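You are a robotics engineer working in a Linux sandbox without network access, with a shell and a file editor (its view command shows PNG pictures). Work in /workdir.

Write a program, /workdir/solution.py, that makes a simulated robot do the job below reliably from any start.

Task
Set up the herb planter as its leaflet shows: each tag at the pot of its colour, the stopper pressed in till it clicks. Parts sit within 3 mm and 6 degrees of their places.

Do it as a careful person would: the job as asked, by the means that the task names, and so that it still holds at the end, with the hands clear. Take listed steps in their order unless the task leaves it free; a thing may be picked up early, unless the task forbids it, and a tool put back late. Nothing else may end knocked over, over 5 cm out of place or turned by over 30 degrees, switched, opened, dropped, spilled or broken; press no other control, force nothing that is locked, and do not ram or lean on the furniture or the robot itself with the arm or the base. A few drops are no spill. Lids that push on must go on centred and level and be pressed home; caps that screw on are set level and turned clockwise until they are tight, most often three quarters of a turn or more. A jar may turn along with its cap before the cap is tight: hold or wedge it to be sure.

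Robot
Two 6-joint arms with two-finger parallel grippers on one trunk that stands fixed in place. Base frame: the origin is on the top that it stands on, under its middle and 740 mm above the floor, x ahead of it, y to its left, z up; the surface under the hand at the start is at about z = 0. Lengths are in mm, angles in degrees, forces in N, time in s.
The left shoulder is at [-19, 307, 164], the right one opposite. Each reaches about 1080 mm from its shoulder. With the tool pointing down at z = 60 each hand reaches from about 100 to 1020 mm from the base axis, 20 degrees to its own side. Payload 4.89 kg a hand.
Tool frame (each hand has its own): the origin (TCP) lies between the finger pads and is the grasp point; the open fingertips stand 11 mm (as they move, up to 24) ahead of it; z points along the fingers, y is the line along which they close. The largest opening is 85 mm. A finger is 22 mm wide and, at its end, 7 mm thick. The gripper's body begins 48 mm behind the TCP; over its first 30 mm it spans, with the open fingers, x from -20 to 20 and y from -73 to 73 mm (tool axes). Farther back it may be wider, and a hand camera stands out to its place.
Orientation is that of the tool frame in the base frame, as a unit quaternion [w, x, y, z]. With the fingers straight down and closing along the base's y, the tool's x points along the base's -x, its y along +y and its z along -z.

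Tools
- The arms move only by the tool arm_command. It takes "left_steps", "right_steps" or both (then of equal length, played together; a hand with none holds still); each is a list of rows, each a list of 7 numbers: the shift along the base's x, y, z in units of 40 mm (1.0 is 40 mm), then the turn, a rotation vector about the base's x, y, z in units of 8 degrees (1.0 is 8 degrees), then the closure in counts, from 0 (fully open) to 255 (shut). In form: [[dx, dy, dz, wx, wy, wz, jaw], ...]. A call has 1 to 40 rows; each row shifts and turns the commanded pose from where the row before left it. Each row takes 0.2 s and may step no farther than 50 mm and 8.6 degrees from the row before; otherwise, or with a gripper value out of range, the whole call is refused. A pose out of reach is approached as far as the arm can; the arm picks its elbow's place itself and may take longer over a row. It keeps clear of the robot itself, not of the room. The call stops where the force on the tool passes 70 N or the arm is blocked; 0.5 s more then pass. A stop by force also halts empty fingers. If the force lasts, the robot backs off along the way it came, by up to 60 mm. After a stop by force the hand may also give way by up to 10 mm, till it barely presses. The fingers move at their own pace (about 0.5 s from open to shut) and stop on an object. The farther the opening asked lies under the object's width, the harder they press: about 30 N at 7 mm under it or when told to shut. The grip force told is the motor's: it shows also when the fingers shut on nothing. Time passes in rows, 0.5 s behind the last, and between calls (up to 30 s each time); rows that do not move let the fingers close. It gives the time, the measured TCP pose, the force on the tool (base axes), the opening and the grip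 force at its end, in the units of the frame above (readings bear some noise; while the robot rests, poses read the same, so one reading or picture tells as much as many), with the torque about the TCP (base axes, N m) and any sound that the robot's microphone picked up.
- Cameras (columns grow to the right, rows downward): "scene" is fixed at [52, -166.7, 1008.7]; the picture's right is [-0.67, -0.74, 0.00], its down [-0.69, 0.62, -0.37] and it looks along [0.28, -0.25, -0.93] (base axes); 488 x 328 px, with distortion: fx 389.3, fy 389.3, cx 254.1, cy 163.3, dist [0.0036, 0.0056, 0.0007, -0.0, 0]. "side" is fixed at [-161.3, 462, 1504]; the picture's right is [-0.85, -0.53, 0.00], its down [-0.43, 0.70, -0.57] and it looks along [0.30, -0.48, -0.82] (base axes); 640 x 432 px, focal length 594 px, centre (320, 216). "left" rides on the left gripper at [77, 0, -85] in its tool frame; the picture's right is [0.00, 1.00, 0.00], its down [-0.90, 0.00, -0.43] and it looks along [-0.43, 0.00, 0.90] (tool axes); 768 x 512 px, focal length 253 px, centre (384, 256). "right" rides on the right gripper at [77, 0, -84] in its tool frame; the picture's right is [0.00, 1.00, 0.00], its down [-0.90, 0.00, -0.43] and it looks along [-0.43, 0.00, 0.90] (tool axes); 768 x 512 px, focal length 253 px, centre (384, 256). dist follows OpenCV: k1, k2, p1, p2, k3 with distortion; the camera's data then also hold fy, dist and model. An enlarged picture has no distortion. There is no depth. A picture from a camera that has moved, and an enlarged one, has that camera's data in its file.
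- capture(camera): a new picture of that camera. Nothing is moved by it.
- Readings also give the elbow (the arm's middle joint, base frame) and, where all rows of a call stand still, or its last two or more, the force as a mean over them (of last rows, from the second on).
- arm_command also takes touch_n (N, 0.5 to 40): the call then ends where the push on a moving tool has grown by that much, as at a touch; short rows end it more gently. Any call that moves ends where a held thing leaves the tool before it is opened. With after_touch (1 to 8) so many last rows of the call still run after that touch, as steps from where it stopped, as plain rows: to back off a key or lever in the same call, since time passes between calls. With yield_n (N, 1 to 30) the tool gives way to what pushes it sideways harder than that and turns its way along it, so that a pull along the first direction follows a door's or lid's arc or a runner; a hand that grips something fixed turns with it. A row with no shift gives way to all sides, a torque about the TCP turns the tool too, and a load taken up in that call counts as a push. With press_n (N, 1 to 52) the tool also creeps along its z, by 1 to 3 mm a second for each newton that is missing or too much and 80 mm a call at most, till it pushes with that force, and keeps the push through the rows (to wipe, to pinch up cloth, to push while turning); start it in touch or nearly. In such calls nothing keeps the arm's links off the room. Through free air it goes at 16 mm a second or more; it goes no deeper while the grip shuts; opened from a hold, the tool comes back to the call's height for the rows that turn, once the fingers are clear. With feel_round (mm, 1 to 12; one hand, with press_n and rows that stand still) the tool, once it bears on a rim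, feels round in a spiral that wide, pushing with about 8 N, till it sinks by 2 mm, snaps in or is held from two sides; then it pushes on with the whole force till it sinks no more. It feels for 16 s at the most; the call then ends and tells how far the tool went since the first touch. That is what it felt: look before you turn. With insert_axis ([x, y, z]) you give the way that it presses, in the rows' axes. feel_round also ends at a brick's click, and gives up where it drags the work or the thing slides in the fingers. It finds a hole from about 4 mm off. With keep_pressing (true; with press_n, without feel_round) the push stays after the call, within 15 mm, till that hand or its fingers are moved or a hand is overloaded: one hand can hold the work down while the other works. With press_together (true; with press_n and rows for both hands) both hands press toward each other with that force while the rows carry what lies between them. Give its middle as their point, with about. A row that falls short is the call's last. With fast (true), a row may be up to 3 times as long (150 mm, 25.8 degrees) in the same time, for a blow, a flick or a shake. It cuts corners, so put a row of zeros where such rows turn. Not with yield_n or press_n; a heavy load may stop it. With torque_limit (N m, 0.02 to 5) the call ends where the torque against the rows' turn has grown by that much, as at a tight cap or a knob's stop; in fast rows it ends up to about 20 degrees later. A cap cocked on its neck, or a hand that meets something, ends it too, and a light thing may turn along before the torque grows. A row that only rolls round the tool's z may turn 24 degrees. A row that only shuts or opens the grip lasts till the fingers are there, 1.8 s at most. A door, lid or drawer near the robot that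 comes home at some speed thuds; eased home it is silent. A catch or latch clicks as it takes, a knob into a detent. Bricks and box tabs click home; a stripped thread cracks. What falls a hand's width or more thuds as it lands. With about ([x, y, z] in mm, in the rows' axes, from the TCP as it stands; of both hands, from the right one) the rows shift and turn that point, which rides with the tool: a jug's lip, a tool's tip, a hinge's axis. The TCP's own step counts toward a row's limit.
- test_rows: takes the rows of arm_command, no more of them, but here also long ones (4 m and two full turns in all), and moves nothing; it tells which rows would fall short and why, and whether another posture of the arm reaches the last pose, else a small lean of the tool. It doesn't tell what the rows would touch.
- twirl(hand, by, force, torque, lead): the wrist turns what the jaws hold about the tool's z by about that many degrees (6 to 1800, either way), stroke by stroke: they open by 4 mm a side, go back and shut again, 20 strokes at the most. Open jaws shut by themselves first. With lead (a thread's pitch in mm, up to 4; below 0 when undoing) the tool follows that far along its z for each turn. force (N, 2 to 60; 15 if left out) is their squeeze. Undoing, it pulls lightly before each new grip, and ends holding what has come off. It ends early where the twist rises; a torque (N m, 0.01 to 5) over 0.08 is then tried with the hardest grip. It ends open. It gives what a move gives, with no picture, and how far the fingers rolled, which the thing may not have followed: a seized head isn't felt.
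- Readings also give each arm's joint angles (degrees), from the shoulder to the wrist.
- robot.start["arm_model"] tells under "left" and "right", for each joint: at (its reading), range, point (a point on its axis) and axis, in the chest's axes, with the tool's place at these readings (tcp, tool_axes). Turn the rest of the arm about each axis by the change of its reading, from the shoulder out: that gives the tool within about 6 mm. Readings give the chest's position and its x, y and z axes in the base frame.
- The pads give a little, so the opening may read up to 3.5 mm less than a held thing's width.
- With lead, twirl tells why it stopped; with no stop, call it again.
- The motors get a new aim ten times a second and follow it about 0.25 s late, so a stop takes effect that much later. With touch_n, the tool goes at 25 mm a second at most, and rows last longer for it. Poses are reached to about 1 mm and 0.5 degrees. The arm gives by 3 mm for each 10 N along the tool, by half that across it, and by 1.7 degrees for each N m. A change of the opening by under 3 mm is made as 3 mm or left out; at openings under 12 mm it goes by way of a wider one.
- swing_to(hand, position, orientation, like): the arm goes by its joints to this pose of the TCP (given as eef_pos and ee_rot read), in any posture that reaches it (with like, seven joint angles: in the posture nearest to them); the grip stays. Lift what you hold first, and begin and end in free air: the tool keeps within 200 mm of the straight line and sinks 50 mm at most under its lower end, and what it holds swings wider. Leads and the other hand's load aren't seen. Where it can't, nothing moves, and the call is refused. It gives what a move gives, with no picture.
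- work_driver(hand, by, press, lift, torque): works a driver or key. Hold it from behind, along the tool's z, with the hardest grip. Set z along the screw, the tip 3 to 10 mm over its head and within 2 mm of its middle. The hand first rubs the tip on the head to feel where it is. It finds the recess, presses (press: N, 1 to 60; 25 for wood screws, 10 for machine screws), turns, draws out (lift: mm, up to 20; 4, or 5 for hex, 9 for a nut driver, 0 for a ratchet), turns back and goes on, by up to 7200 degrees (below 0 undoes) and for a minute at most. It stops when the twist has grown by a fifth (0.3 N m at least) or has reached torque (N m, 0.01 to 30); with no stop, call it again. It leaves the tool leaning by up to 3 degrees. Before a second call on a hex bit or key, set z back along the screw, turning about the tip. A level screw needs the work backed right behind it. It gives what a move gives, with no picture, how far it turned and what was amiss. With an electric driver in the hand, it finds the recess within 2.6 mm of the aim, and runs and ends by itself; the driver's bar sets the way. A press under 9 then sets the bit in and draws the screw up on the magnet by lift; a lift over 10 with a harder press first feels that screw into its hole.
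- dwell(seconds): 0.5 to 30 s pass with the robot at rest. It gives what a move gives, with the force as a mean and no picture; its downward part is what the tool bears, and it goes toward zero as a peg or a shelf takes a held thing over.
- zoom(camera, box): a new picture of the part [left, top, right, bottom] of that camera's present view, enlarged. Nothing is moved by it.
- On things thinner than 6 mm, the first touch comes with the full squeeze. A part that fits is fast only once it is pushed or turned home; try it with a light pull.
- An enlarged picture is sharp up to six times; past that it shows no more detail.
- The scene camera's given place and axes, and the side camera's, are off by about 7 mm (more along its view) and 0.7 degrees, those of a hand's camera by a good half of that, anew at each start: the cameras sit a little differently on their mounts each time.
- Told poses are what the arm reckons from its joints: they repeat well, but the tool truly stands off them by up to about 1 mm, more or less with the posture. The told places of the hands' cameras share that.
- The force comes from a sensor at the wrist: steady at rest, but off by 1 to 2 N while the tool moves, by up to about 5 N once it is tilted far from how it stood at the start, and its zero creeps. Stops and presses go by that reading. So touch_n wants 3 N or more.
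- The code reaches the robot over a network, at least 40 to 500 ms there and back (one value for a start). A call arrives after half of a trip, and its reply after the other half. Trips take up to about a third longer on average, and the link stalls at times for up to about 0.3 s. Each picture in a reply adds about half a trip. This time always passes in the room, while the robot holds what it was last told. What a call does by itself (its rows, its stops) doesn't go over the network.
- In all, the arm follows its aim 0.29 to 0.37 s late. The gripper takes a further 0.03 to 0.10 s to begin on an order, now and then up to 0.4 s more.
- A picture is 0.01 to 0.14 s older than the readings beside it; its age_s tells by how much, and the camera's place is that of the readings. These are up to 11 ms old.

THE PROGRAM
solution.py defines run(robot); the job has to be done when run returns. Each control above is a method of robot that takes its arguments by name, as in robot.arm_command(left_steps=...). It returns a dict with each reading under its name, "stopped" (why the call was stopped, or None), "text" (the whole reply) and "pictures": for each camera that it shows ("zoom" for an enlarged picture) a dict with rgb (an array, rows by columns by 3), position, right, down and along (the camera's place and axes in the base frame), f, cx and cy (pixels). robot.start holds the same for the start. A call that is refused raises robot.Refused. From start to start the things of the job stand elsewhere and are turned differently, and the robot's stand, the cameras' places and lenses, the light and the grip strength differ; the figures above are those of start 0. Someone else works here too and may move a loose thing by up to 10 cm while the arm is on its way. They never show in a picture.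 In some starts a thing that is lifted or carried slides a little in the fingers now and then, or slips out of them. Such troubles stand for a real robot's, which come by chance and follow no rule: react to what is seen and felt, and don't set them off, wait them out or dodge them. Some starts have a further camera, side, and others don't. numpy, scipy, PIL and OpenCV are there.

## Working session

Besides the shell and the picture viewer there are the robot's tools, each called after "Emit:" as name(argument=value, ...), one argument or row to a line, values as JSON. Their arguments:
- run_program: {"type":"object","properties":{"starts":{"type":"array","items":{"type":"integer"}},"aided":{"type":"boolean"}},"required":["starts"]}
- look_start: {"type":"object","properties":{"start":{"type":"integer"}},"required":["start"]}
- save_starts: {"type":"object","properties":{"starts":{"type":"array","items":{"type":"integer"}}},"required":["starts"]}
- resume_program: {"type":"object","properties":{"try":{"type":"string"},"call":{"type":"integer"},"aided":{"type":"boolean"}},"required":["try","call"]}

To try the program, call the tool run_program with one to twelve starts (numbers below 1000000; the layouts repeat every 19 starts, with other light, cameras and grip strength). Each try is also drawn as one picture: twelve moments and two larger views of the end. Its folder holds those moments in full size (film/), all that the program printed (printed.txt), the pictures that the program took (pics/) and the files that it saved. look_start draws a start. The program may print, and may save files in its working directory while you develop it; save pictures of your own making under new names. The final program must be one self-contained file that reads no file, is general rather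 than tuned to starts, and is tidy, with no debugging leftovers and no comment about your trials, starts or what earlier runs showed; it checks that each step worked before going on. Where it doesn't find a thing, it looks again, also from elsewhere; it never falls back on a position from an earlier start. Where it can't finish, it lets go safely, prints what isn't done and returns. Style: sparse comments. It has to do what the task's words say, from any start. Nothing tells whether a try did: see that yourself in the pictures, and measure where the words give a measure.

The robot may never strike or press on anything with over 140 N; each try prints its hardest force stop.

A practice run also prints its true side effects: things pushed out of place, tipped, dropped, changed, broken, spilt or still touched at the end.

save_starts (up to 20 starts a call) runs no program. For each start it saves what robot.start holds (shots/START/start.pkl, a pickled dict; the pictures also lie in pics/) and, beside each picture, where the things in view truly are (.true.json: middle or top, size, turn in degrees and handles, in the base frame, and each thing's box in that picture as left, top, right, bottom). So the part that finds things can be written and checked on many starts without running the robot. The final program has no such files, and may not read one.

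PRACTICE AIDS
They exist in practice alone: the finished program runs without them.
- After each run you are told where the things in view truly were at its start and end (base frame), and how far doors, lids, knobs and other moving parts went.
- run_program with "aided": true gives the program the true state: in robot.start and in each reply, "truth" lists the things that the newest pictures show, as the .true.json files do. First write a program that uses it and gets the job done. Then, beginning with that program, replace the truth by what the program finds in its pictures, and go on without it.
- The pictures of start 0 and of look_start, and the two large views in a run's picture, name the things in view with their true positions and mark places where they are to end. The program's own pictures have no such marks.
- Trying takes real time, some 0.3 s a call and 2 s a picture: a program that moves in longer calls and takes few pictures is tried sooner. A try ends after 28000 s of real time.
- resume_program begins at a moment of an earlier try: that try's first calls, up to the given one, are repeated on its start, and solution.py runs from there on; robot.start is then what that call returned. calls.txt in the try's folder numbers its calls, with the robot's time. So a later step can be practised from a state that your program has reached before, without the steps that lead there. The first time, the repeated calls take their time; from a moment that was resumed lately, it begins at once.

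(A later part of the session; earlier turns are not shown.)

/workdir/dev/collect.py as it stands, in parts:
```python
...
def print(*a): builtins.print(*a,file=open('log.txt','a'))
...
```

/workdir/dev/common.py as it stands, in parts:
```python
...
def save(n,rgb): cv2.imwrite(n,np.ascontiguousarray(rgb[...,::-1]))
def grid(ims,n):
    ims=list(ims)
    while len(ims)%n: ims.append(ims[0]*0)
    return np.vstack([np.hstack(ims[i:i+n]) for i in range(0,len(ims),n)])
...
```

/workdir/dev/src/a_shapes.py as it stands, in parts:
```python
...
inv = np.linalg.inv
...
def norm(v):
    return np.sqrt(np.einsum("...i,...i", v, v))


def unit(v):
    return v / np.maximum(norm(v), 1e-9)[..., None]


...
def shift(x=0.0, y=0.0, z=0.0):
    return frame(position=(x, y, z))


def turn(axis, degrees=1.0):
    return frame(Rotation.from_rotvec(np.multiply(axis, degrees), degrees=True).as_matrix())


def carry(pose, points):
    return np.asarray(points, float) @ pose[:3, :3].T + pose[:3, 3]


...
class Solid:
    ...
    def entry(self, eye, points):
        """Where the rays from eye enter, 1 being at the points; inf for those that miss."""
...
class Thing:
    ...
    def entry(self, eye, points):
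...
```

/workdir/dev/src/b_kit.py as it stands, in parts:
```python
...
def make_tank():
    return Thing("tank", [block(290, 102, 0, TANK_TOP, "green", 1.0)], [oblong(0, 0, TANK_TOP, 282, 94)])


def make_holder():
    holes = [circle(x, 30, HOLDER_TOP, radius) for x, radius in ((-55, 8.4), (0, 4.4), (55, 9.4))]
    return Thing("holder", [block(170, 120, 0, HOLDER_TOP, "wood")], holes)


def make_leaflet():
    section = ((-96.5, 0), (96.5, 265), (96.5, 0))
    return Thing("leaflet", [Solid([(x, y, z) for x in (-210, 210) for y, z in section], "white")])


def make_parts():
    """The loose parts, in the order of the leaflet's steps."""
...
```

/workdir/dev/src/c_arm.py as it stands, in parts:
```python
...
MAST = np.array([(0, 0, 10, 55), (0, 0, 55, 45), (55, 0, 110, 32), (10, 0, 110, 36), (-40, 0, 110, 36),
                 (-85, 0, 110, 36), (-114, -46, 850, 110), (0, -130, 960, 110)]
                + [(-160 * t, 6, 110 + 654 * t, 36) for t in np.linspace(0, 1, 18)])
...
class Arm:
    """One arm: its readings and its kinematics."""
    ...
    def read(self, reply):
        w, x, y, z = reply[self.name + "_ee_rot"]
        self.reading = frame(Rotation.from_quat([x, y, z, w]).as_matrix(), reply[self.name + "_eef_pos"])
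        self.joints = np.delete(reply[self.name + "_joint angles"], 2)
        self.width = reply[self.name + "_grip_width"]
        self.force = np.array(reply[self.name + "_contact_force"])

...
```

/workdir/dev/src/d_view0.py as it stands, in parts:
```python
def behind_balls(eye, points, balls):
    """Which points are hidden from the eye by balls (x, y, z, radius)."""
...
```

Emit:
run_program(
  starts=[29,30,31,32,33,34,35,36,37,38],
  aided=true,
)

```text
start 29: the program ran to its end; ended at 53 s after 28 calls; force stops 0; side effects: none; picture: runs/015_start29/film.png
truly, at the start (base frame, mm): planter deck middle [180.0, -148.0, 9.0], turned -12.0 degrees; orange basil pot middle [283.0, 21.0, 46.0], turned -169.0 degrees; orange basil tag middle [314.0, -415.0, 27.0], turned -88.0 degrees; blue chive pot middle [444.0, 38.0, 57.0], turned -86.0 degrees; blue chive tag middle [316.0, -470.0, 27.0], turned -88.0 degrees; yellow thyme pot middle [177.0, 4.0, 44.0], turned 102.0 degrees; yellow thyme tag middle [311.0, -360.0, 27.0], turned -88.0 degrees; gauge tube middle [174.0, -308.0, 31.0], turned -153.0 degrees; gauge float middle [375.0, -413.0, 41.0], turned -88.0 degrees; filler stopper middle [382.0, -541.0, 12.0], turned 14.0 degrees; herb planter leaflet middle [620.0, -150.0, 133.0], turned -93.0 degrees; planter tank middle [433.0, -160.0, 34.0], turned -90.0 degrees; planter parts holder middle [346.0, -414.0, 12.0], turned -88.0 degrees; return spring middle [428.0, 303.0, 40.0], turned -90.0 degrees
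truly, at the end (base frame, mm): planter deck middle [180.0, -148.0, 9.0], turned -12.0 degrees; orange basil pot middle [283.0, 21.0, 46.0], turned -169.0 degrees; orange basil tag middle [314.0, -415.0, 27.0], turned -88.0 degrees; blue chive pot middle [444.0, 38.0, 57.0], turned -86.0 degrees; blue chive tag middle [316.0, -470.0, 27.0], turned -88.0 degrees; yellow thyme pot middle [177.0, 4.0, 44.0], turned 102.0 degrees; yellow thyme tag middle [311.0, -360.0, 27.0], turned -88.0 degrees; gauge tube middle [174.0, -308.0, 31.0], turned -153.0 degrees; gauge float middle [375.0, -413.0, 41.0], turned -88.0 degrees; filler stopper middle [382.0, -541.0, 12.0], turned 14.0 degrees; planter tank middle [433.0, -160.0, 34.0], turned -90.0 degrees; return spring middle [428.0, 303.0, 40.0], turned -90.0 degrees; post cap middle [333.0, 325.0, 10.0], turned -90.0 degrees; palm grip middle [263.0, 340.0, 17.0], turned -90.0 degrees; herb planter leaflet middle [620.0, -150.0, 133.0], turned -93.0 degrees; spring holder middle [428.0, 330.0, 16.0], turned -90.0 degrees

start 30: the program ran to its end; ended at 61 s after 28 calls; force stops 0; side effects: none; picture: runs/015_start30/film.png
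truly, at the start (base frame, mm): planter deck middle [238.0, -110.0, 9.0], turned -90.0 degrees; orange basil pot middle [437.0, 186.0, 46.0], turned -66.0 degrees; orange basil tag middle [292.0, -409.0, 27.0], turned -62.0 degrees; blue chive pot middle [329.0, 128.0, 57.0], turned 52.0 degrees; blue chive tag middle [317.0, -457.0, 27.0], turned -62.0 degrees; yellow thyme pot middle [163.0, 123.0, 44.0], turned 111.0 degrees; yellow thyme tag middle [266.0, -360.0, 27.0], turned -62.0 degrees; gauge tube middle [114.0, -162.0, 31.0], turned -81.0 degrees; gauge float middle [347.0, -380.0, 41.0], turned -62.0 degrees; filler stopper middle [372.0, -429.0, 26.0], turned -62.0 degrees; planter parts holder middle [320.0, -394.0, 12.0], turned -62.0 degrees; planter tank middle [383.0, -110.0, 34.0], turned -90.0 degrees; herb planter leaflet middle [562.0, -180.0, 133.0], turned -89.0 degrees
truly, at the end (base frame, mm): planter deck middle [238.0, -110.0, 9.0], turned -90.0 degrees; orange basil pot middle [437.0, 186.0, 46.0], turned -66.0 degrees; orange basil tag middle [292.0, -409.0, 27.0], turned -62.0 degrees; blue chive pot middle [329.0, 128.0, 57.0], turned 52.0 degrees; blue chive tag middle [317.0, -457.0, 27.0], turned -62.0 degrees; yellow thyme pot middle [163.0, 123.0, 44.0], turned 111.0 degrees; yellow thyme tag middle [266.0, -360.0, 27.0], turned -62.0 degrees; gauge tube middle [114.0, -162.0, 31.0], turned -81.0 degrees; gauge float middle [347.0, -380.0, 41.0], turned -62.0 degrees; filler stopper middle [372.0, -429.0, 26.0], turned -62.0 degrees; return spring middle [378.0, 353.0, 40.0], turned -90.0 degrees; spring holder middle [378.0, 380.0, 16.0], turned -90.0 degrees; return spring middle [378.0, 407.0, 40.0], turned -90.0 degrees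; post cap middle [283.0, 375.0, 10.0], turned -90.0 degrees; planter tank middle [383.0, -110.0, 34.0], turned -90.0 degrees; post cap middle [283.0, 430.0, 10.0], turned -90.0 degrees

start 31: the program ran to its end; ended at 77 s after 32 calls; force stops 0; side effects: none; picture: runs/015_start31/film.png
truly, at the start (base frame, mm): planter deck middle [165.0, -158.0, 9.0], turned -110.0 degrees; orange basil pot middle [286.0, 125.0, 46.0], turned -93.0 degrees; orange basil tag middle [303.0, -425.0, 27.0], turned -94.0 degrees; blue chive pot middle [442.0, 77.0, 57.0], turned 112.0 degrees; blue chive tag middle [299.0, -479.0, 27.0], turned -94.0 degrees; yellow thyme pot middle [171.0, 72.0, 44.0], turned 53.0 degrees; yellow thyme tag middle [307.0, -370.0, 27.0], turned -94.0 degrees; gauge tube middle [524.0, -414.0, 31.0], turned -168.0 degrees; gauge float middle [365.0, -429.0, 41.0], turned -94.0 degrees; filler stopper middle [374.0, -555.0, 12.0], turned -153.0 degrees; planter parts holder middle [335.0, -427.0, 12.0], turned -94.0 degrees; herb planter leaflet middle [638.0, -161.0, 133.0], turned -91.0 degrees; planter tank middle [433.0, -160.0, 34.0], turned -90.0 degrees
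truly, at the end (base frame, mm): planter deck middle [165.0, -158.0, 9.0], turned -110.0 degrees; orange basil pot middle [286.0, 125.0, 46.0], turned -93.0 degrees; orange basil tag middle [303.0, -425.0, 27.0], turned -94.0 degrees; blue chive pot middle [442.0, 77.0, 57.0], turned 112.0 degrees; blue chive tag middle [299.0, -479.0, 27.0], turned -94.0 degrees; yellow thyme pot middle [171.0, 72.0, 44.0], turned 53.0 degrees; yellow thyme tag middle [307.0, -370.0, 27.0], turned -94.0 degrees; gauge tube middle [524.0, -414.0, 31.0], turned -168.0 degrees; gauge float middle [365.0, -429.0, 41.0], turned -94.0 degrees; filler stopper middle [374.0, -555.0, 12.0], turned -153.0 degrees; return spring middle [428.0, 303.0, 40.0], turned -90.0 degrees; post cap middle [333.0, 325.0, 10.0], turned -90.0 degrees; palm grip middle [263.0, 340.0, 17.0], turned -90.0 degrees; spring holder middle [428.0, 330.0, 16.0], turned -90.0 degrees; return spring middle [428.0, 357.0, 40.0], turned -90.0 degrees; post cap middle [333.0, 380.0, 10.0], turned -90.0 degrees

start 32: the program ran to its end; ended at 80 s after 32 calls; force stops 0; side effects: none; picture: runs/015_start32/film.png
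truly, at the start (base frame, mm): planter deck middle [193.0, -95.0, 9.0], turned -78.0 degrees; orange basil pot middle [295.0, 260.0, 46.0], turned 61.0 degrees; orange basil tag middle [278.0, -383.0, 27.0], turned -72.0 degrees; blue chive pot middle [461.0, 163.0, 57.0], turned 96.0 degrees; blue chive tag middle [295.0, -435.0, 27.0], turned -72.0 degrees; yellow thyme pot middle [208.0, 170.0, 44.0], turned -174.0 degrees; yellow thyme tag middle [261.0, -330.0, 27.0], turned -72.0 degrees; gauge tube middle [130.0, -290.0, 31.0], turned 172.0 degrees; gauge float middle [337.0, -364.0, 41.0], turned -72.0 degrees; filler stopper middle [341.0, -513.0, 12.0], turned 118.0 degrees; planter tank middle [383.0, -110.0, 34.0], turned -90.0 degrees; herb planter leaflet middle [568.0, -118.0, 133.0], turned -85.0 degrees; planter parts holder middle [308.0, -373.0, 12.0], turned -72.0 degrees
truly, at the end (base frame, mm): planter deck middle [193.0, -95.0, 9.0], turned -78.0 degrees; orange basil pot middle [295.0, 260.0, 46.0], turned 61.0 degrees; orange basil tag middle [278.0, -383.0, 27.0], turned -72.0 degrees; blue chive pot middle [461.0, 163.0, 57.0], turned 96.0 degrees; blue chive tag middle [295.0, -435.0, 27.0], turned -72.0 degrees; yellow thyme pot middle [208.0, 170.0, 44.0], turned -174.0 degrees; yellow thyme tag middle [261.0, -330.0, 27.0], turned -72.0 degrees; gauge tube middle [130.0, -290.0, 31.0], turned 172.0 degrees; gauge float middle [337.0, -364.0, 41.0], turned -72.0 degrees; filler stopper middle [341.0, -513.0, 12.0], turned 118.0 degrees; return spring middle [378.0, 353.0, 40.0], turned -90.0 degrees; post cap middle [283.0, 375.0, 10.0], turned -90.0 degrees; return spring middle [378.0, 407.0, 40.0], turned -90.0 degrees;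 spring holder middle [378.0, 380.0, 16.0], turned -90.0 degrees; palm grip middle [213.0, 390.0, 17.0], turned -90.0 degrees; post cap middle [283.0, 430.0, 10.0], turned -90.0 degrees

start 33: the program ran to its end; ended at 59 s after 28 calls; force stops 0; side effects: none; picture: runs/015_start33/film.png
truly, at the start (base frame, mm): planter deck middle [160.0, -202.0, 9.0], turned 119.0 degrees; orange basil pot middle [354.0, 139.0, 46.0], turned 52.0 degrees; orange basil tag middle [327.0, -483.0, 27.0], turned -101.0 degrees; blue chive pot middle [368.0, 35.0, 57.0], turned -109.0 degrees; blue chive tag middle [317.0, -536.0, 27.0], turned -101.0 degrees; yellow thyme pot middle [232.0, 30.0, 44.0], turned 148.0 degrees; yellow thyme tag middle [338.0, -429.0, 27.0], turned -101.0 degrees; gauge tube middle [237.0, -556.0, 31.0], turned 126.0 degrees; gauge float middle [388.0, -494.0, 41.0], turned -101.0 degrees; filler stopper middle [301.0, -615.0, 12.0], turned 87.0 degrees; herb planter leaflet middle [561.0, -114.0, 133.0], turned -92.0 degrees; planter tank middle [383.0, -210.0, 34.0], turned -90.0 degrees; planter parts holder middle [359.0, -489.0, 12.0], turned -101.0 degrees; return spring middle [378.0, 253.0, 40.0], turned -90.0 degrees; return spring middle [378.0, 307.0, 40.0], turned -90.0 degrees; spring holder middle [378.0, 280.0, 16.0], turned -90.0 degrees
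truly, at the end (base frame, mm): planter deck middle [160.0, -202.0, 9.0], turned 119.0 degrees; orange basil pot middle [354.0, 139.0, 46.0], turned 52.0 degrees; orange basil tag middle [327.0, -483.0, 27.0], turned -101.0 degrees; blue chive pot middle [368.0, 35.0, 57.0], turned -109.0 degrees; blue chive tag middle [317.0, -536.0, 27.0], turned -101.0 degrees; yellow thyme pot middle [232.0, 30.0, 44.0], turned 148.0 degrees; yellow thyme tag middle [338.0, -429.0, 27.0], turned -101.0 degrees; gauge tube middle [237.0, -556.0, 31.0], turned 126.0 degrees; gauge float middle [388.0, -494.0, 41.0], turned -101.0 degrees; filler stopper middle [301.0, -615.0, 12.0], turned 87.0 degrees; return spring middle [378.0, 253.0, 40.0], turned -90.0 degrees; spring holder middle [378.0, 280.0, 16.0], turned -90.0 degrees; return spring middle [378.0, 307.0, 40.0], turned -90.0 degrees; post cap middle [283.0, 275.0, 10.0], turned -90.0 degrees; palm grip middle [213.0, 290.0, 17.0], turned -90.0 degrees; post cap middle [283.0, 330.0, 10.0], turned -90.0 degrees

start 34: the program ran to its end; ended at 61 s after 30 calls; force stops 0; side effects: none; picture: runs/015_start34/film.png
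truly, at the start (base frame, mm): planter deck middle [208.0, -114.0, 9.0], turned -81.0 degrees; orange basil pot middle [368.0, 165.0, 46.0], turned 12.0 degrees; orange basil tag middle [331.0, -369.0, 27.0], turned -90.0 degrees; blue chive pot middle [373.0, 79.0, 57.0], turned -180.0 degrees; blue chive tag middle [332.0, -424.0, 27.0], turned -90.0 degrees; yellow thyme pot middle [247.0, 155.0, 44.0], turned 73.0 degrees; yellow thyme tag middle [331.0, -314.0, 27.0], turned -90.0 degrees; gauge tube middle [255.0, -366.0, 31.0], turned -55.0 degrees; gauge float middle [393.0, -369.0, 41.0], turned -90.0 degrees; filler stopper middle [324.0, -486.0, 12.0], turned 76.0 degrees; herb planter leaflet middle [559.0, -59.0, 133.0], turned -86.0 degrees; planter tank middle [383.0, -110.0, 34.0], turned -90.0 degrees; planter parts holder middle [363.0, -369.0, 12.0], turned -90.0 degrees; return spring middle [378.0, 353.0, 40.0], turned -90.0 degrees
truly, at the end (base frame, mm): planter deck middle [208.0, -114.0, 9.0], turned -81.0 degrees; orange basil pot middle [368.0, 165.0, 46.0], turned 12.0 degrees; orange basil tag middle [331.0, -369.0, 27.0], turned -90.0 degrees; blue chive pot middle [373.0, 79.0, 57.0], turned -180.0 degrees; blue chive tag middle [332.0, -424.0, 27.0], turned -90.0 degrees; yellow thyme pot middle [247.0, 155.0, 44.0], turned 73.0 degrees; yellow thyme tag middle [331.0, -314.0, 27.0], turned -90.0 degrees; gauge tube middle [255.0, -366.0, 31.0], turned -55.0 degrees; gauge float middle [393.0, -369.0, 41.0], turned -90.0 degrees; filler stopper middle [324.0, -486.0, 12.0], turned 76.0 degrees; return spring middle [378.0, 353.0, 40.0], turned -90.0 degrees; spring holder middle [378.0, 380.0, 16.0], turned -90.0 degrees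; return spring middle [378.0, 407.0, 40.0], turned -90.0 degrees; post cap middle [283.0, 375.0, 10.0], turned -90.0 degrees; herb planter leaflet middle [559.0, -59.0, 133.0], turned -86.0 degrees; palm grip middle [213.0, 390.0, 17.0], turned -90.0 degrees

start 35: the program ran to its end; ended at 49 s after 28 calls; force stops 0; side effects: none; picture: runs/015_start35/film.png
truly, at the start (base frame, mm): planter deck middle [197.0, -117.0, 9.0], turned -116.0 degrees; orange basil pot middle [438.0, 257.0, 46.0], turned 67.0 degrees; orange basil tag middle [313.0, -378.0, 27.0], turned -93.0 degrees; blue chive pot middle [412.0, 173.0, 57.0], turned -93.0 degrees; blue chive tag middle [310.0, -433.0, 27.0], turned -93.0 degrees; yellow thyme pot middle [201.0, 109.0, 44.0], turned -79.0 degrees; yellow thyme tag middle [315.0, -324.0, 27.0], turned -93.0 degrees; gauge tube middle [247.0, -484.0, 31.0], turned 158.0 degrees; gauge float middle [375.0, -382.0, 41.0], turned -93.0 degrees; filler stopper middle [416.0, -419.0, 12.0], turned -92.0 degrees; planter parts holder middle [345.0, -380.0, 12.0], turned -93.0 degrees; planter tank middle [383.0, -110.0, 34.0], turned -90.0 degrees; herb planter leaflet middle [583.0, -82.0, 133.0], turned -92.0 degrees
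truly, at the end (base frame, mm): planter deck middle [197.0, -117.0, 9.0], turned -116.0 degrees; orange basil pot middle [438.0, 257.0, 46.0], turned 67.0 degrees; orange basil tag middle [313.0, -378.0, 27.0], turned -93.0 degrees; blue chive pot middle [412.0, 173.0, 57.0], turned -93.0 degrees; blue chive tag middle [310.0, -433.0, 27.0], turned -93.0 degrees; yellow thyme pot middle [201.0, 109.0, 44.0], turned -79.0 degrees; yellow thyme tag middle [315.0, -324.0, 27.0], turned -93.0 degrees; gauge tube middle [247.0, -484.0, 31.0], turned 158.0 degrees; gauge float middle [375.0, -382.0, 41.0], turned -93.0 degrees; filler stopper middle [416.0, -419.0, 12.0], turned -92.0 degrees; return spring middle [378.0, 353.0, 40.0], turned -90.0 degrees; return spring middle [378.0, 407.0, 40.0], turned -90.0 degrees; spring holder middle [378.0, 380.0, 16.0], turned -90.0 degrees; post cap middle [283.0, 375.0, 10.0], turned -90.0 degrees; post cap middle [283.0, 430.0, 10.0], turned -90.0 degrees; palm grip middle [213.0, 390.0, 17.0], turned -90.0 degrees

start 36: the program ran to its end; ended at 56 s after 28 calls; force stops 0; side effects: none; picture: runs/015_start36/film.png
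truly, at the start (base frame, mm): planter deck middle [238.0, -111.0, 9.0], turned 86.0 degrees; orange basil pot middle [381.0, 270.0, 46.0], turned 104.0 degrees; orange basil tag middle [321.0, -389.0, 27.0], turned -89.0 degrees; blue chive pot middle [293.0, 112.0, 57.0], turned 162.0 degrees; blue chive tag middle [322.0, -444.0, 27.0], turned -89.0 degrees; yellow thyme pot middle [237.0, 212.0, 44.0], turned 43.0 degrees; yellow thyme tag middle [320.0, -334.0, 27.0], turned -89.0 degrees; gauge tube middle [101.0, -123.0, 31.0], turned 21.0 degrees; gauge float middle [383.0, -388.0, 41.0], turned -89.0 degrees; filler stopper middle [439.0, -445.0, 12.0], turned -77.0 degrees; herb planter leaflet middle [574.0, -29.0, 133.0], turned -95.0 degrees; planter parts holder middle [353.0, -388.0, 12.0], turned -89.0 degrees; planter tank middle [383.0, -110.0, 34.0], turned -90.0 degrees
truly, at the end (base frame, mm): planter deck middle [238.0, -111.0, 9.0], turned 86.0 degrees; orange basil pot middle [381.0, 270.0, 46.0], turned 104.0 degrees; orange basil tag middle [321.0, -389.0, 27.0], turned -89.0 degrees; blue chive pot middle [293.0, 112.0, 57.0], turned 162.0 degrees; blue chive tag middle [322.0, -444.0, 27.0], turned -89.0 degrees; yellow thyme pot middle [237.0, 212.0, 44.0], turned 43.0 degrees; yellow thyme tag middle [320.0, -334.0, 27.0], turned -89.0 degrees; gauge tube middle [101.0, -123.0, 31.0], turned 21.0 degrees; gauge float middle [383.0, -388.0, 41.0], turned -89.0 degrees; filler stopper middle [439.0, -445.0, 12.0], turned -77.0 degrees; return spring middle [378.0, 353.0, 40.0], turned -90.0 degrees; return spring middle [378.0, 407.0, 40.0], turned -90.0 degrees; spring holder middle [378.0, 380.0, 16.0], turned -90.0 degrees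; post cap middle [283.0, 375.0, 10.0], turned -90.0 degrees; post cap middle [283.0, 430.0, 10.0], turned -90.0 degrees; palm grip middle [213.0, 390.0, 17.0], turned -90.0 degrees

start 37: the program ran to its end; ended at 55 s after 28 calls; force stops 0; side effects: none; picture: runs/015_start37/film.png
truly, at the start (base frame, mm): planter deck middle [197.0, -203.0, 9.0], turned 120.0 degrees; orange basil pot middle [354.0, 111.0, 46.0], turned 97.0 degrees; orange basil tag middle [297.0, -523.0, 27.0], turned -82.0 degrees; blue chive pot middle [418.0, -38.0, 57.0], turned -3.0 degrees; blue chive tag middle [305.0, -578.0, 27.0], turned -82.0 degrees; yellow thyme pot middle [316.0, 19.0, 44.0], turned -23.0 degrees; yellow thyme tag middle [289.0, -469.0, 27.0], turned -82.0 degrees; gauge tube middle [195.0, -396.0, 31.0], turned 105.0 degrees; gauge float middle [358.0, -514.0, 41.0], turned -82.0 degrees; filler stopper middle [350.0, -626.0, 13.0], turned 2.0 degrees; herb planter leaflet middle [629.0, -203.0, 133.0], turned -93.0 degrees; planter tank middle [433.0, -260.0, 34.0], turned -90.0 degrees; return spring middle [428.0, 203.0, 40.0], turned -90.0 degrees; planter parts holder middle [328.0, -519.0, 12.0], turned -82.0 degrees; return spring middle [428.0, 257.0, 40.0], turned -90.0 degrees; spring holder middle [428.0, 230.0, 16.0], turned -90.0 degrees
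truly, at the end (base frame, mm): planter deck middle [197.0, -203.0, 9.0], turned 120.0 degrees; orange basil pot middle [354.0, 111.0, 46.0], turned 97.0 degrees; orange basil tag middle [297.0, -523.0, 27.0], turned -82.0 degrees; blue chive pot middle [418.0, -38.0, 57.0], turned -3.0 degrees; blue chive tag middle [305.0, -578.0, 27.0], turned -82.0 degrees; yellow thyme pot middle [316.0, 19.0, 44.0], turned -23.0 degrees; yellow thyme tag middle [289.0, -469.0, 27.0], turned -82.0 degrees; gauge tube middle [195.0, -396.0, 31.0], turned 105.0 degrees; gauge float middle [358.0, -514.0, 41.0], turned -82.0 degrees; filler stopper middle [350.0, -626.0, 13.0], turned 2.0 degrees; return spring middle [428.0, 203.0, 40.0], turned -90.0 degrees; post cap middle [333.0, 225.0, 10.0], turned -90.0 degrees; palm grip middle [263.0, 240.0, 17.0], turned -90.0 degrees; return spring middle [428.0, 257.0, 40.0], turned -90.0 degrees; spring holder middle [428.0, 230.0, 16.0], turned -90.0 degrees; post cap middle [333.0, 280.0, 10.0], turned -90.0 degrees

start 38: the program ran to its end; ended at 61 s after 28 calls; force stops 0; side effects: none; picture: runs/015_start38/film.png
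truly, at the start (base frame, mm): planter deck middle [302.0, -355.0, 9.0], turned -90.0 degrees; orange basil pot middle [309.0, -117.0, 46.0], turned -33.0 degrees; orange basil tag middle [238.0, -611.0, 27.0], turned -89.0 degrees; blue chive pot middle [426.0, -145.0, 57.0], turned -35.0 degrees; blue chive tag middle [239.0, -666.0, 27.0], turned -89.0 degrees; yellow thyme pot middle [162.0, -204.0, 44.0], turned -142.0 degrees; yellow thyme tag middle [237.0, -556.0, 27.0], turned -89.0 degrees; gauge tube middle [373.0, -727.0, 31.0], turned 70.0 degrees; gauge float middle [300.0, -610.0, 41.0], turned -89.0 degrees; filler stopper middle [417.0, -746.0, 12.0], turned 95.0 degrees; planter parts holder middle [270.0, -610.0, 12.0], turned -89.0 degrees; return spring middle [428.0, 103.0, 40.0], turned -90.0 degrees; return spring middle [428.0, 157.0, 40.0], turned -90.0 degrees; post cap middle [333.0, 125.0, 10.0], turned -90.0 degrees; spring holder middle [428.0, 130.0, 16.0], turned -90.0 degrees; palm grip middle [263.0, 140.0, 17.0], turned -90.0 degrees
truly, at the end (base frame, mm): planter deck middle [302.0, -355.0, 9.0], turned -90.0 degrees; orange basil pot middle [309.0, -117.0, 46.0], turned -33.0 degrees; orange basil tag middle [238.0, -611.0, 27.0], turned -89.0 degrees; blue chive pot middle [426.0, -145.0, 57.0], turned -35.0 degrees; blue chive tag middle [239.0, -666.0, 27.0], turned -89.0 degrees; yellow thyme pot middle [162.0, -204.0, 44.0], turned -142.0 degrees; yellow thyme tag middle [237.0, -556.0, 27.0], turned -89.0 degrees; gauge tube middle [373.0, -727.0, 31.0], turned 70.0 degrees; gauge float middle [300.0, -610.0, 41.0], turned -89.0 degrees; filler stopper middle [417.0, -746.0, 12.0], turned 95.0 degrees; planter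 tank middle [433.0, -360.0, 34.0], turned -90.0 degrees; return spring middle [428.0, 103.0, 40.0], turned -90.0 degrees; post cap middle [333.0, 125.0, 10.0], turned -90.0 degrees; palm grip middle [263.0, 140.0, 17.0], turned -90.0 degrees; spring holder middle [428.0, 130.0, 16.0], turned -90.0 degrees; return spring middle [428.0, 157.0, 40.0], turned -90.0 degrees
```

```bash
cd /workdir; grep -l TROUBLE runs/015*/log.txt; cat > dev/data.py <<'E'
import sys; sys.path.insert(0,'/workdir/dev')
from common import *
def logs():
    out={}
    for f in sorted(glob.glob('/workdir/runs/01[45]_*/log.pkl')):
        out[int(f.split('start')[1].split('/')[0])]=f
    return out
def load(s): return pickle.load(open(logs()[s],'rb'))
E
cat > /tmp/l.py <<'E'
import sys; sys.path.insert(0,'/workdir/dev')
from data import *
ims=[cv2.resize(load(s)['log'][0]['pic']['rgb'],(384,256),interpolation=cv2.INTER_AREA) for s in logs()]
save('/tmp/a.png',grid(ims,4))
E
python /tmp/l.py
```

```text
(no output)
```

View /tmp/a.png

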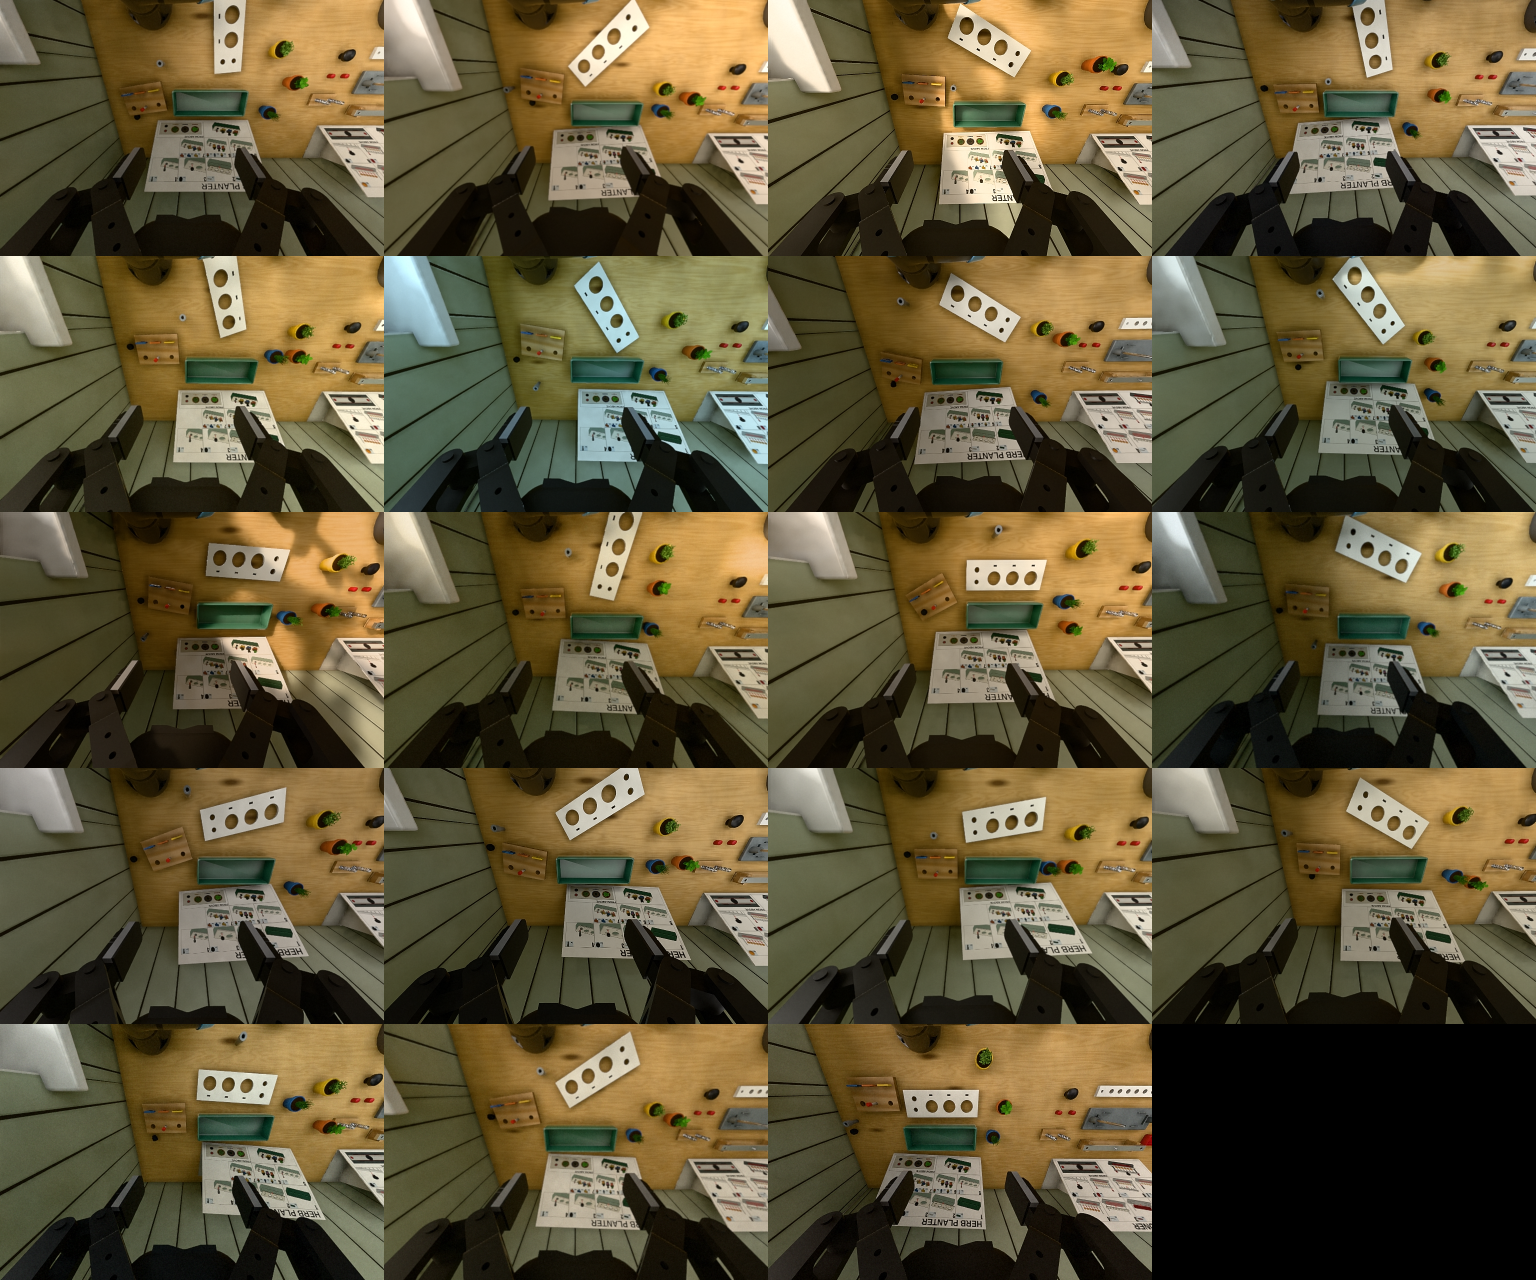

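```bash
cd /workdir; cat >> dev/data.py <<'E'
import re
def source(*names):
    return ''.join(open(f).read() for f in sorted(glob.glob('/workdir/dev/src/*.py')) if os.path.basename(f)[0] in names or not names)
NAMES={'planter deck':'deck','filler stopper':'stopper','gauge tube':'gauge tube','gauge float':'float','orange basil pot':'basil pot','blue chive pot':'chive pot','yellow thyme pot':'thyme pot','orange basil tag':'basil tag','blue chive tag':'chive tag','yellow thyme tag':'thyme tag','planter tank':'tank','planter parts holder':'holder','herb planter leaflet':'leaflet'}
E
cat > /tmp/l.py <<'E'
import sys; sys.path.insert(0,'/workdir/dev')
from data import *
exec(source('a','b','c','d'))
things=make_parts()+[make_tank(),make_holder(),make_leaflet()]
S=[]
rng=np.random.default_rng(0)
for s in logs():
    L=load(s); TR=L['log'][-1]['truth']
    for t in things:
        q=TR.get(t.name); t.pose=None if q is None else shift(*q['centre'])@turn(Z,q['yaw'])@turn(X,q['tilt'])@shift(*-t.middle)
    arms={n:Arm(n,L['start']) for n in ('left','right')}
    ws=[]
    for k,e in enumerate(L['log']):
        p=e['pic']; 
        for n,(j,w,T) in e['state'].items(): arms[n].joints=j;arms[n].width=w;arms[n].reading=T
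        balls=np.vstack([a.balls() for a in arms.values()]+[MAST]); balls=balls+[0,0,0,3]
        u,v=np.meshgrid(np.arange(0,768,2),np.arange(0,340,2)); uv=np.stack([u,v],-1).reshape(-1,2)+.5
        P=onz(p,uv,0); eye=np.array(p['position'])
        best=np.full(len(P),1.0); lab=np.zeros(len(P),int); names=['wood']
        for t in things:
            if t.pose is None: continue
            b=inv(t.pose); e0=carry(b,eye); Pl=carry(b,P); near=np.flatnonzero(norm(np.cross(unit(Pl-e0),t.middle-e0))<t.radius)
            for so in t.solids:
                d=so.entry(e0,Pl[near]); m=d<best[near]; names.append((t.name+':'+str(so.colour))); lab[near[m]]=len(names)-1; best[near[m]]=d[m]
        c=TR['tank']['centre'] if 'tank' in TR else [433,-360]
        lab[(lab==0)&(P[:,1]<c[1]-450)&(P[:,0]>c[0]-100)]=len(names); names.append('wall')
        lab[(lab==0)&((P[:,1]<c[1]-430)|(P[:,0]>c[0]+290)|(P[:,0]<100)|(P[:,1]>c[1]+430))]=-1
        lab[behind_balls(eye,eye+(P-eye)*best[:,None],balls)]=-1
        lab=lab.reshape(u.shape); im=cv2.blur(p['rgb'].astype(np.float32),(2,2))[:340:2,::2]
        if (lab==0).sum()<200: continue
        wood=np.median(im[lab==0],0); ws.append((e['arm'][0],np.round(np.log((wood[[0,2]]+4)/(wood[1]+4)),2).tolist(),int(wood[1])))
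        for i,n in enumerate(names):
            m=cv2.erode((lab==i).astype(np.uint8),np.ones((5,5)))>0
            if m.sum()>3:
                px=im[m]; S.append((s,k,n,wood,px[rng.integers(len(px),size=min(len(px),60))]))
    if s in (20,22,25,28,31): print(s,ws)
pickle.dump(S,open('/tmp/S.pkl','wb'))
E
python /tmp/l.py; cat > /tmp/m.py <<'E'
import sys; sys.path.insert(0,'/workdir/dev')
from data import *
S=pickle.load(open('/tmp/S.pkl','rb'))
groups={}
for s,k,n,w,px in S:
    if 'None' in n or 'pale' in n: continue
    groups.setdefault(n,[]).append(np.log((px+4)/(w+4)))
ims=[]
for n,g in sorted(groups.items()):
    g=np.vstack(g); a=g[:,0]-g[:,1]; b=g[:,2]-g[:,1]
    H=np.histogram2d(-b,a,bins=(300,300),range=((-2.5,2.5),(-2.5,2.5)))[0]
    H=np.log1p(cv2.GaussianBlur(H,(0,0),1)*3); im=cv2.cvtColor((255*H/H.max()).astype(np.uint8),cv2.COLOR_GRAY2RGB)
    for t in range(30,300,60): im[t,:,0]=90; im[:,t,0]=90
    im[150,:,2]=160;im[:,150,2]=160
    cv2.putText(im,n,(3,14),0,.5,(255,255,0),1); ims.append(im)
    print(n.ljust(20),len(g),*[np.round(np.percentile(x,[5,25,50,75,95]),2) for x in (a,b,g[:,1])])
save('/tmp/a.png',grid(ims,5))
E
python /tmp/m.py
```

```text
20 [('r', [0.27000001072883606, -0.6800000071525574], 106), ('l', [0.2800000011920929, -0.7099999785423279], 95), ('l', [0.28999999165534973, -0.6899999976158142], 95), ('r', [0.28999999165534973, -1.0800000429153442], 75), ('r', [0.27000001072883606, -0.6299999952316284], 122), ('r', [0.3100000023841858, -1.2200000286102295], 66), ('r', [0.30000001192092896, -1.0499999523162842], 79), ('r', [0.30000001192092896, -1.0], 77), ('r', [0.25999999046325684, -0.6399999856948853], 119), ('r', [0.25999999046325684, -0.5799999833106995], 137), ('r', [0.25999999046325684, -0.5600000023841858], 128), ('r', [0.27000001072883606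, -0.6399999856948853], 127), ('r', [0.25999999046325684, -0.5899999737739563], 135)]
22 [('r', [0.28999999165534973, -0.6700000166893005], 136), ('l', [0.3100000023841858, -0.7099999785423279], 123), ('l', [0.30000001192092896, -0.6800000071525574], 124), ('r', [0.30000001192092896, -0.9200000166893005], 108), ('r', [0.28999999165534973, -0.7699999809265137], 118), ('l', [0.36000001430511475, -1.4500000476837158], 64), ('l', [0.3199999928474426, -0.8500000238418579], 96), ('l', [0.3499999940395355, -1.2599999904632568], 67), ('r', [0.25999999046325684, -0.6100000143051147], 154), ('r', [0.25999999046325684, -0.6000000238418579], 146), ('r', [0.27000001072883606, -0.5600000023841858], 175), ('r', [0.27000001072883606, -0.5899999737739563], 159), ('r', [0.25999999046325684, -0.5299999713897705], 182)]
25 [('r', [0.019999999552965164, -0.49000000953674316], 125), ('l', [0.25999999046325684, -0.6299999952316284], 113), ('l', [0.25, -0.5899999737739563], 127), ('r', [0.03999999910593033, -0.6499999761581421], 99), ('r', [0.03999999910593033, -0.6499999761581421], 96), ('r', [0.05000000074505806, -0.8799999952316284], 79), ('r', [0.05999999865889549, -0.8199999928474426], 91), ('r', [0.03999999910593033, -0.6899999976158142], 97), ('r', [0.019999999552965164, -0.49000000953674316], 120), ('r', [0.019999999552965164, -0.46000000834465027], 140), ('r', [0.009999999776482582, -0.4099999964237213], 144), ('r', [0.019999999552965164, -0.46000000834465027], 137), ('r', [0.009999999776482582, -0.4000000059604645], 143)]
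28 [('r', [0.3100000023841858, -1.090000033378601], 72), ('l', [0.3199999928474426, -1.1200000047683716], 74), ('l', [0.30000001192092896, -0.949999988079071], 88), ('r', [0.3700000047683716, -1.659999966621399], 48), ('r', [0.3499999940395355, -1.600000023841858], 53), ('l', [0.36000001430511475, -1.840000033378601], 43), ('l', [0.3499999940395355, -1.8600000143051147], 50), ('l', [0.36000001430511475, -1.8200000524520874], 44), ('l', [0.30000001192092896, -1.340000033378601], 68), ('l', [0.33000001311302185, -1.4700000286102295], 58), ('l', [0.30000001192092896, -0.699999988079071], 131), ('l', [0.3199999928474426, -0.9700000286102295], 85), ('l', [0.30000001192092896, -0.8100000023841858], 95)]
31 [('r', [0.18000000715255737, -0.6000000238418579], 104), ('l', [0.2199999988079071, -0.6600000262260437], 101), ('l', [0.20999999344348907, -0.5699999928474426], 106), ('r', [0.2199999988079071, -1.059999942779541], 62), ('r', [0.20000000298023224, -0.9399999976158142], 71), ('l', [0.2800000011920929, -1.659999966621399], 51), ('l', [0.28999999165534973, -1.600000023841858], 45), ('l', [0.28999999165534973, -1.690000057220459], 42), ('r', [0.17000000178813934, -0.5099999904632568], 114), ('r', [0.18000000715255737, -0.6399999856948853], 94), ('r', [0.1599999964237213, -0.44999998807907104], 139), ('r', [0.15000000596046448, -0.4399999976158142], 148), ('r', [0.15000000596046448, -0.41999998688697815], 149)]
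basil pot:orange     1923 [0.39 0.46 0.49 0.51 0.54] [-1.73 -1.51 -1.35 -1.14 -0.74] [-1.08 -0.91 -0.78 -0.61 -0.3 ]
basil tag:orange     3009 [0.03 0.21 0.38 0.46 0.55] [-1.36 -0.76 -0.38  0.11  0.53] [-1.08 -0.8  -0.53 -0.29  0.1 ]
chive pot:blue       3772 [-1.35 -1.09 -0.89 -0.65  0.1 ] [-0.19  0.8   0.9   0.98  1.12] [-1.99 -1.29 -0.92 -0.62 -0.27]
chive tag:blue       2977 [-1.79 -1.44 -1.06 -0.29 -0.01] [0.3  0.87 1.23 1.5  2.01] [-1.5  -1.07 -0.64 -0.35 -0.07]
deck:white           12401 [-0.27 -0.24 -0.22 -0.19  0.05] [-0.4   0.43  0.53  0.68  1.11] [-0.7   0.26  0.52  0.66  0.96]
float:red            2557 [-0.    0.87  1.21  1.33  1.49] [-1.1  -0.54 -0.1   0.37  0.9 ] [-1.67 -1.38 -1.16 -0.77  0.09]
gauge tube:grey      5713 [-0.36 -0.27 -0.17 -0.07  0.03] [-0.45  0.19  0.5   0.77  1.18] [-2.18 -0.84 -0.48 -0.2   0.29]
holder:wood          11396 [-0.03  0.01  0.05  0.08  0.16] [-0.98 -0.31 -0.02  0.2   0.54] [-0.88 -0.45 -0.22 -0.    0.26]
leaflet:white        9913 [-0.47 -0.23 -0.21 -0.19 -0.08] [-0.27  0.43  0.52  0.66  1.  ] [-1.17 -0.23  0.14  0.35  0.63]
stopper:black        3124 [-0.5  -0.34 -0.23 -0.11  0.05] [0.04 0.45 0.68 0.99 1.46] [-2.74 -2.34 -2.08 -1.81 -1.46]
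tank:green           12364 [-1.69 -0.93 -0.61 -0.42 -0.14] [-0.63 -0.03  0.21  0.41  0.76] [-1.06 -0.74 -0.5  -0.24  0.14]
thyme pot:yellow     4277 [-0.04  0.03  0.07  0.11  0.15] [-2.35 -2.08 -1.82 -1.18 -0.18] [-0.62 -0.36 -0.14  0.09  0.76]
thyme tag:yellow     2642 [-0.07 -0.02  0.02  0.06  0.1 ] [-2.08 -1.58 -1.07 -0.55  0.11] [-0.73 -0.39 -0.15  0.18  0.63]
wall                 8194 [-0.3  -0.26 -0.24 -0.22 -0.17] [-0.06  0.21  0.36  0.57  0.85] [-0.97 -0.42 -0.22 -0.06  0.18]
wood                 14820 [-0.04 -0.02 -0.    0.02  0.05] [-0.57 -0.15  0.01  0.1   0.34] [-0.47 -0.16  0.02  0.16  0.39]
```

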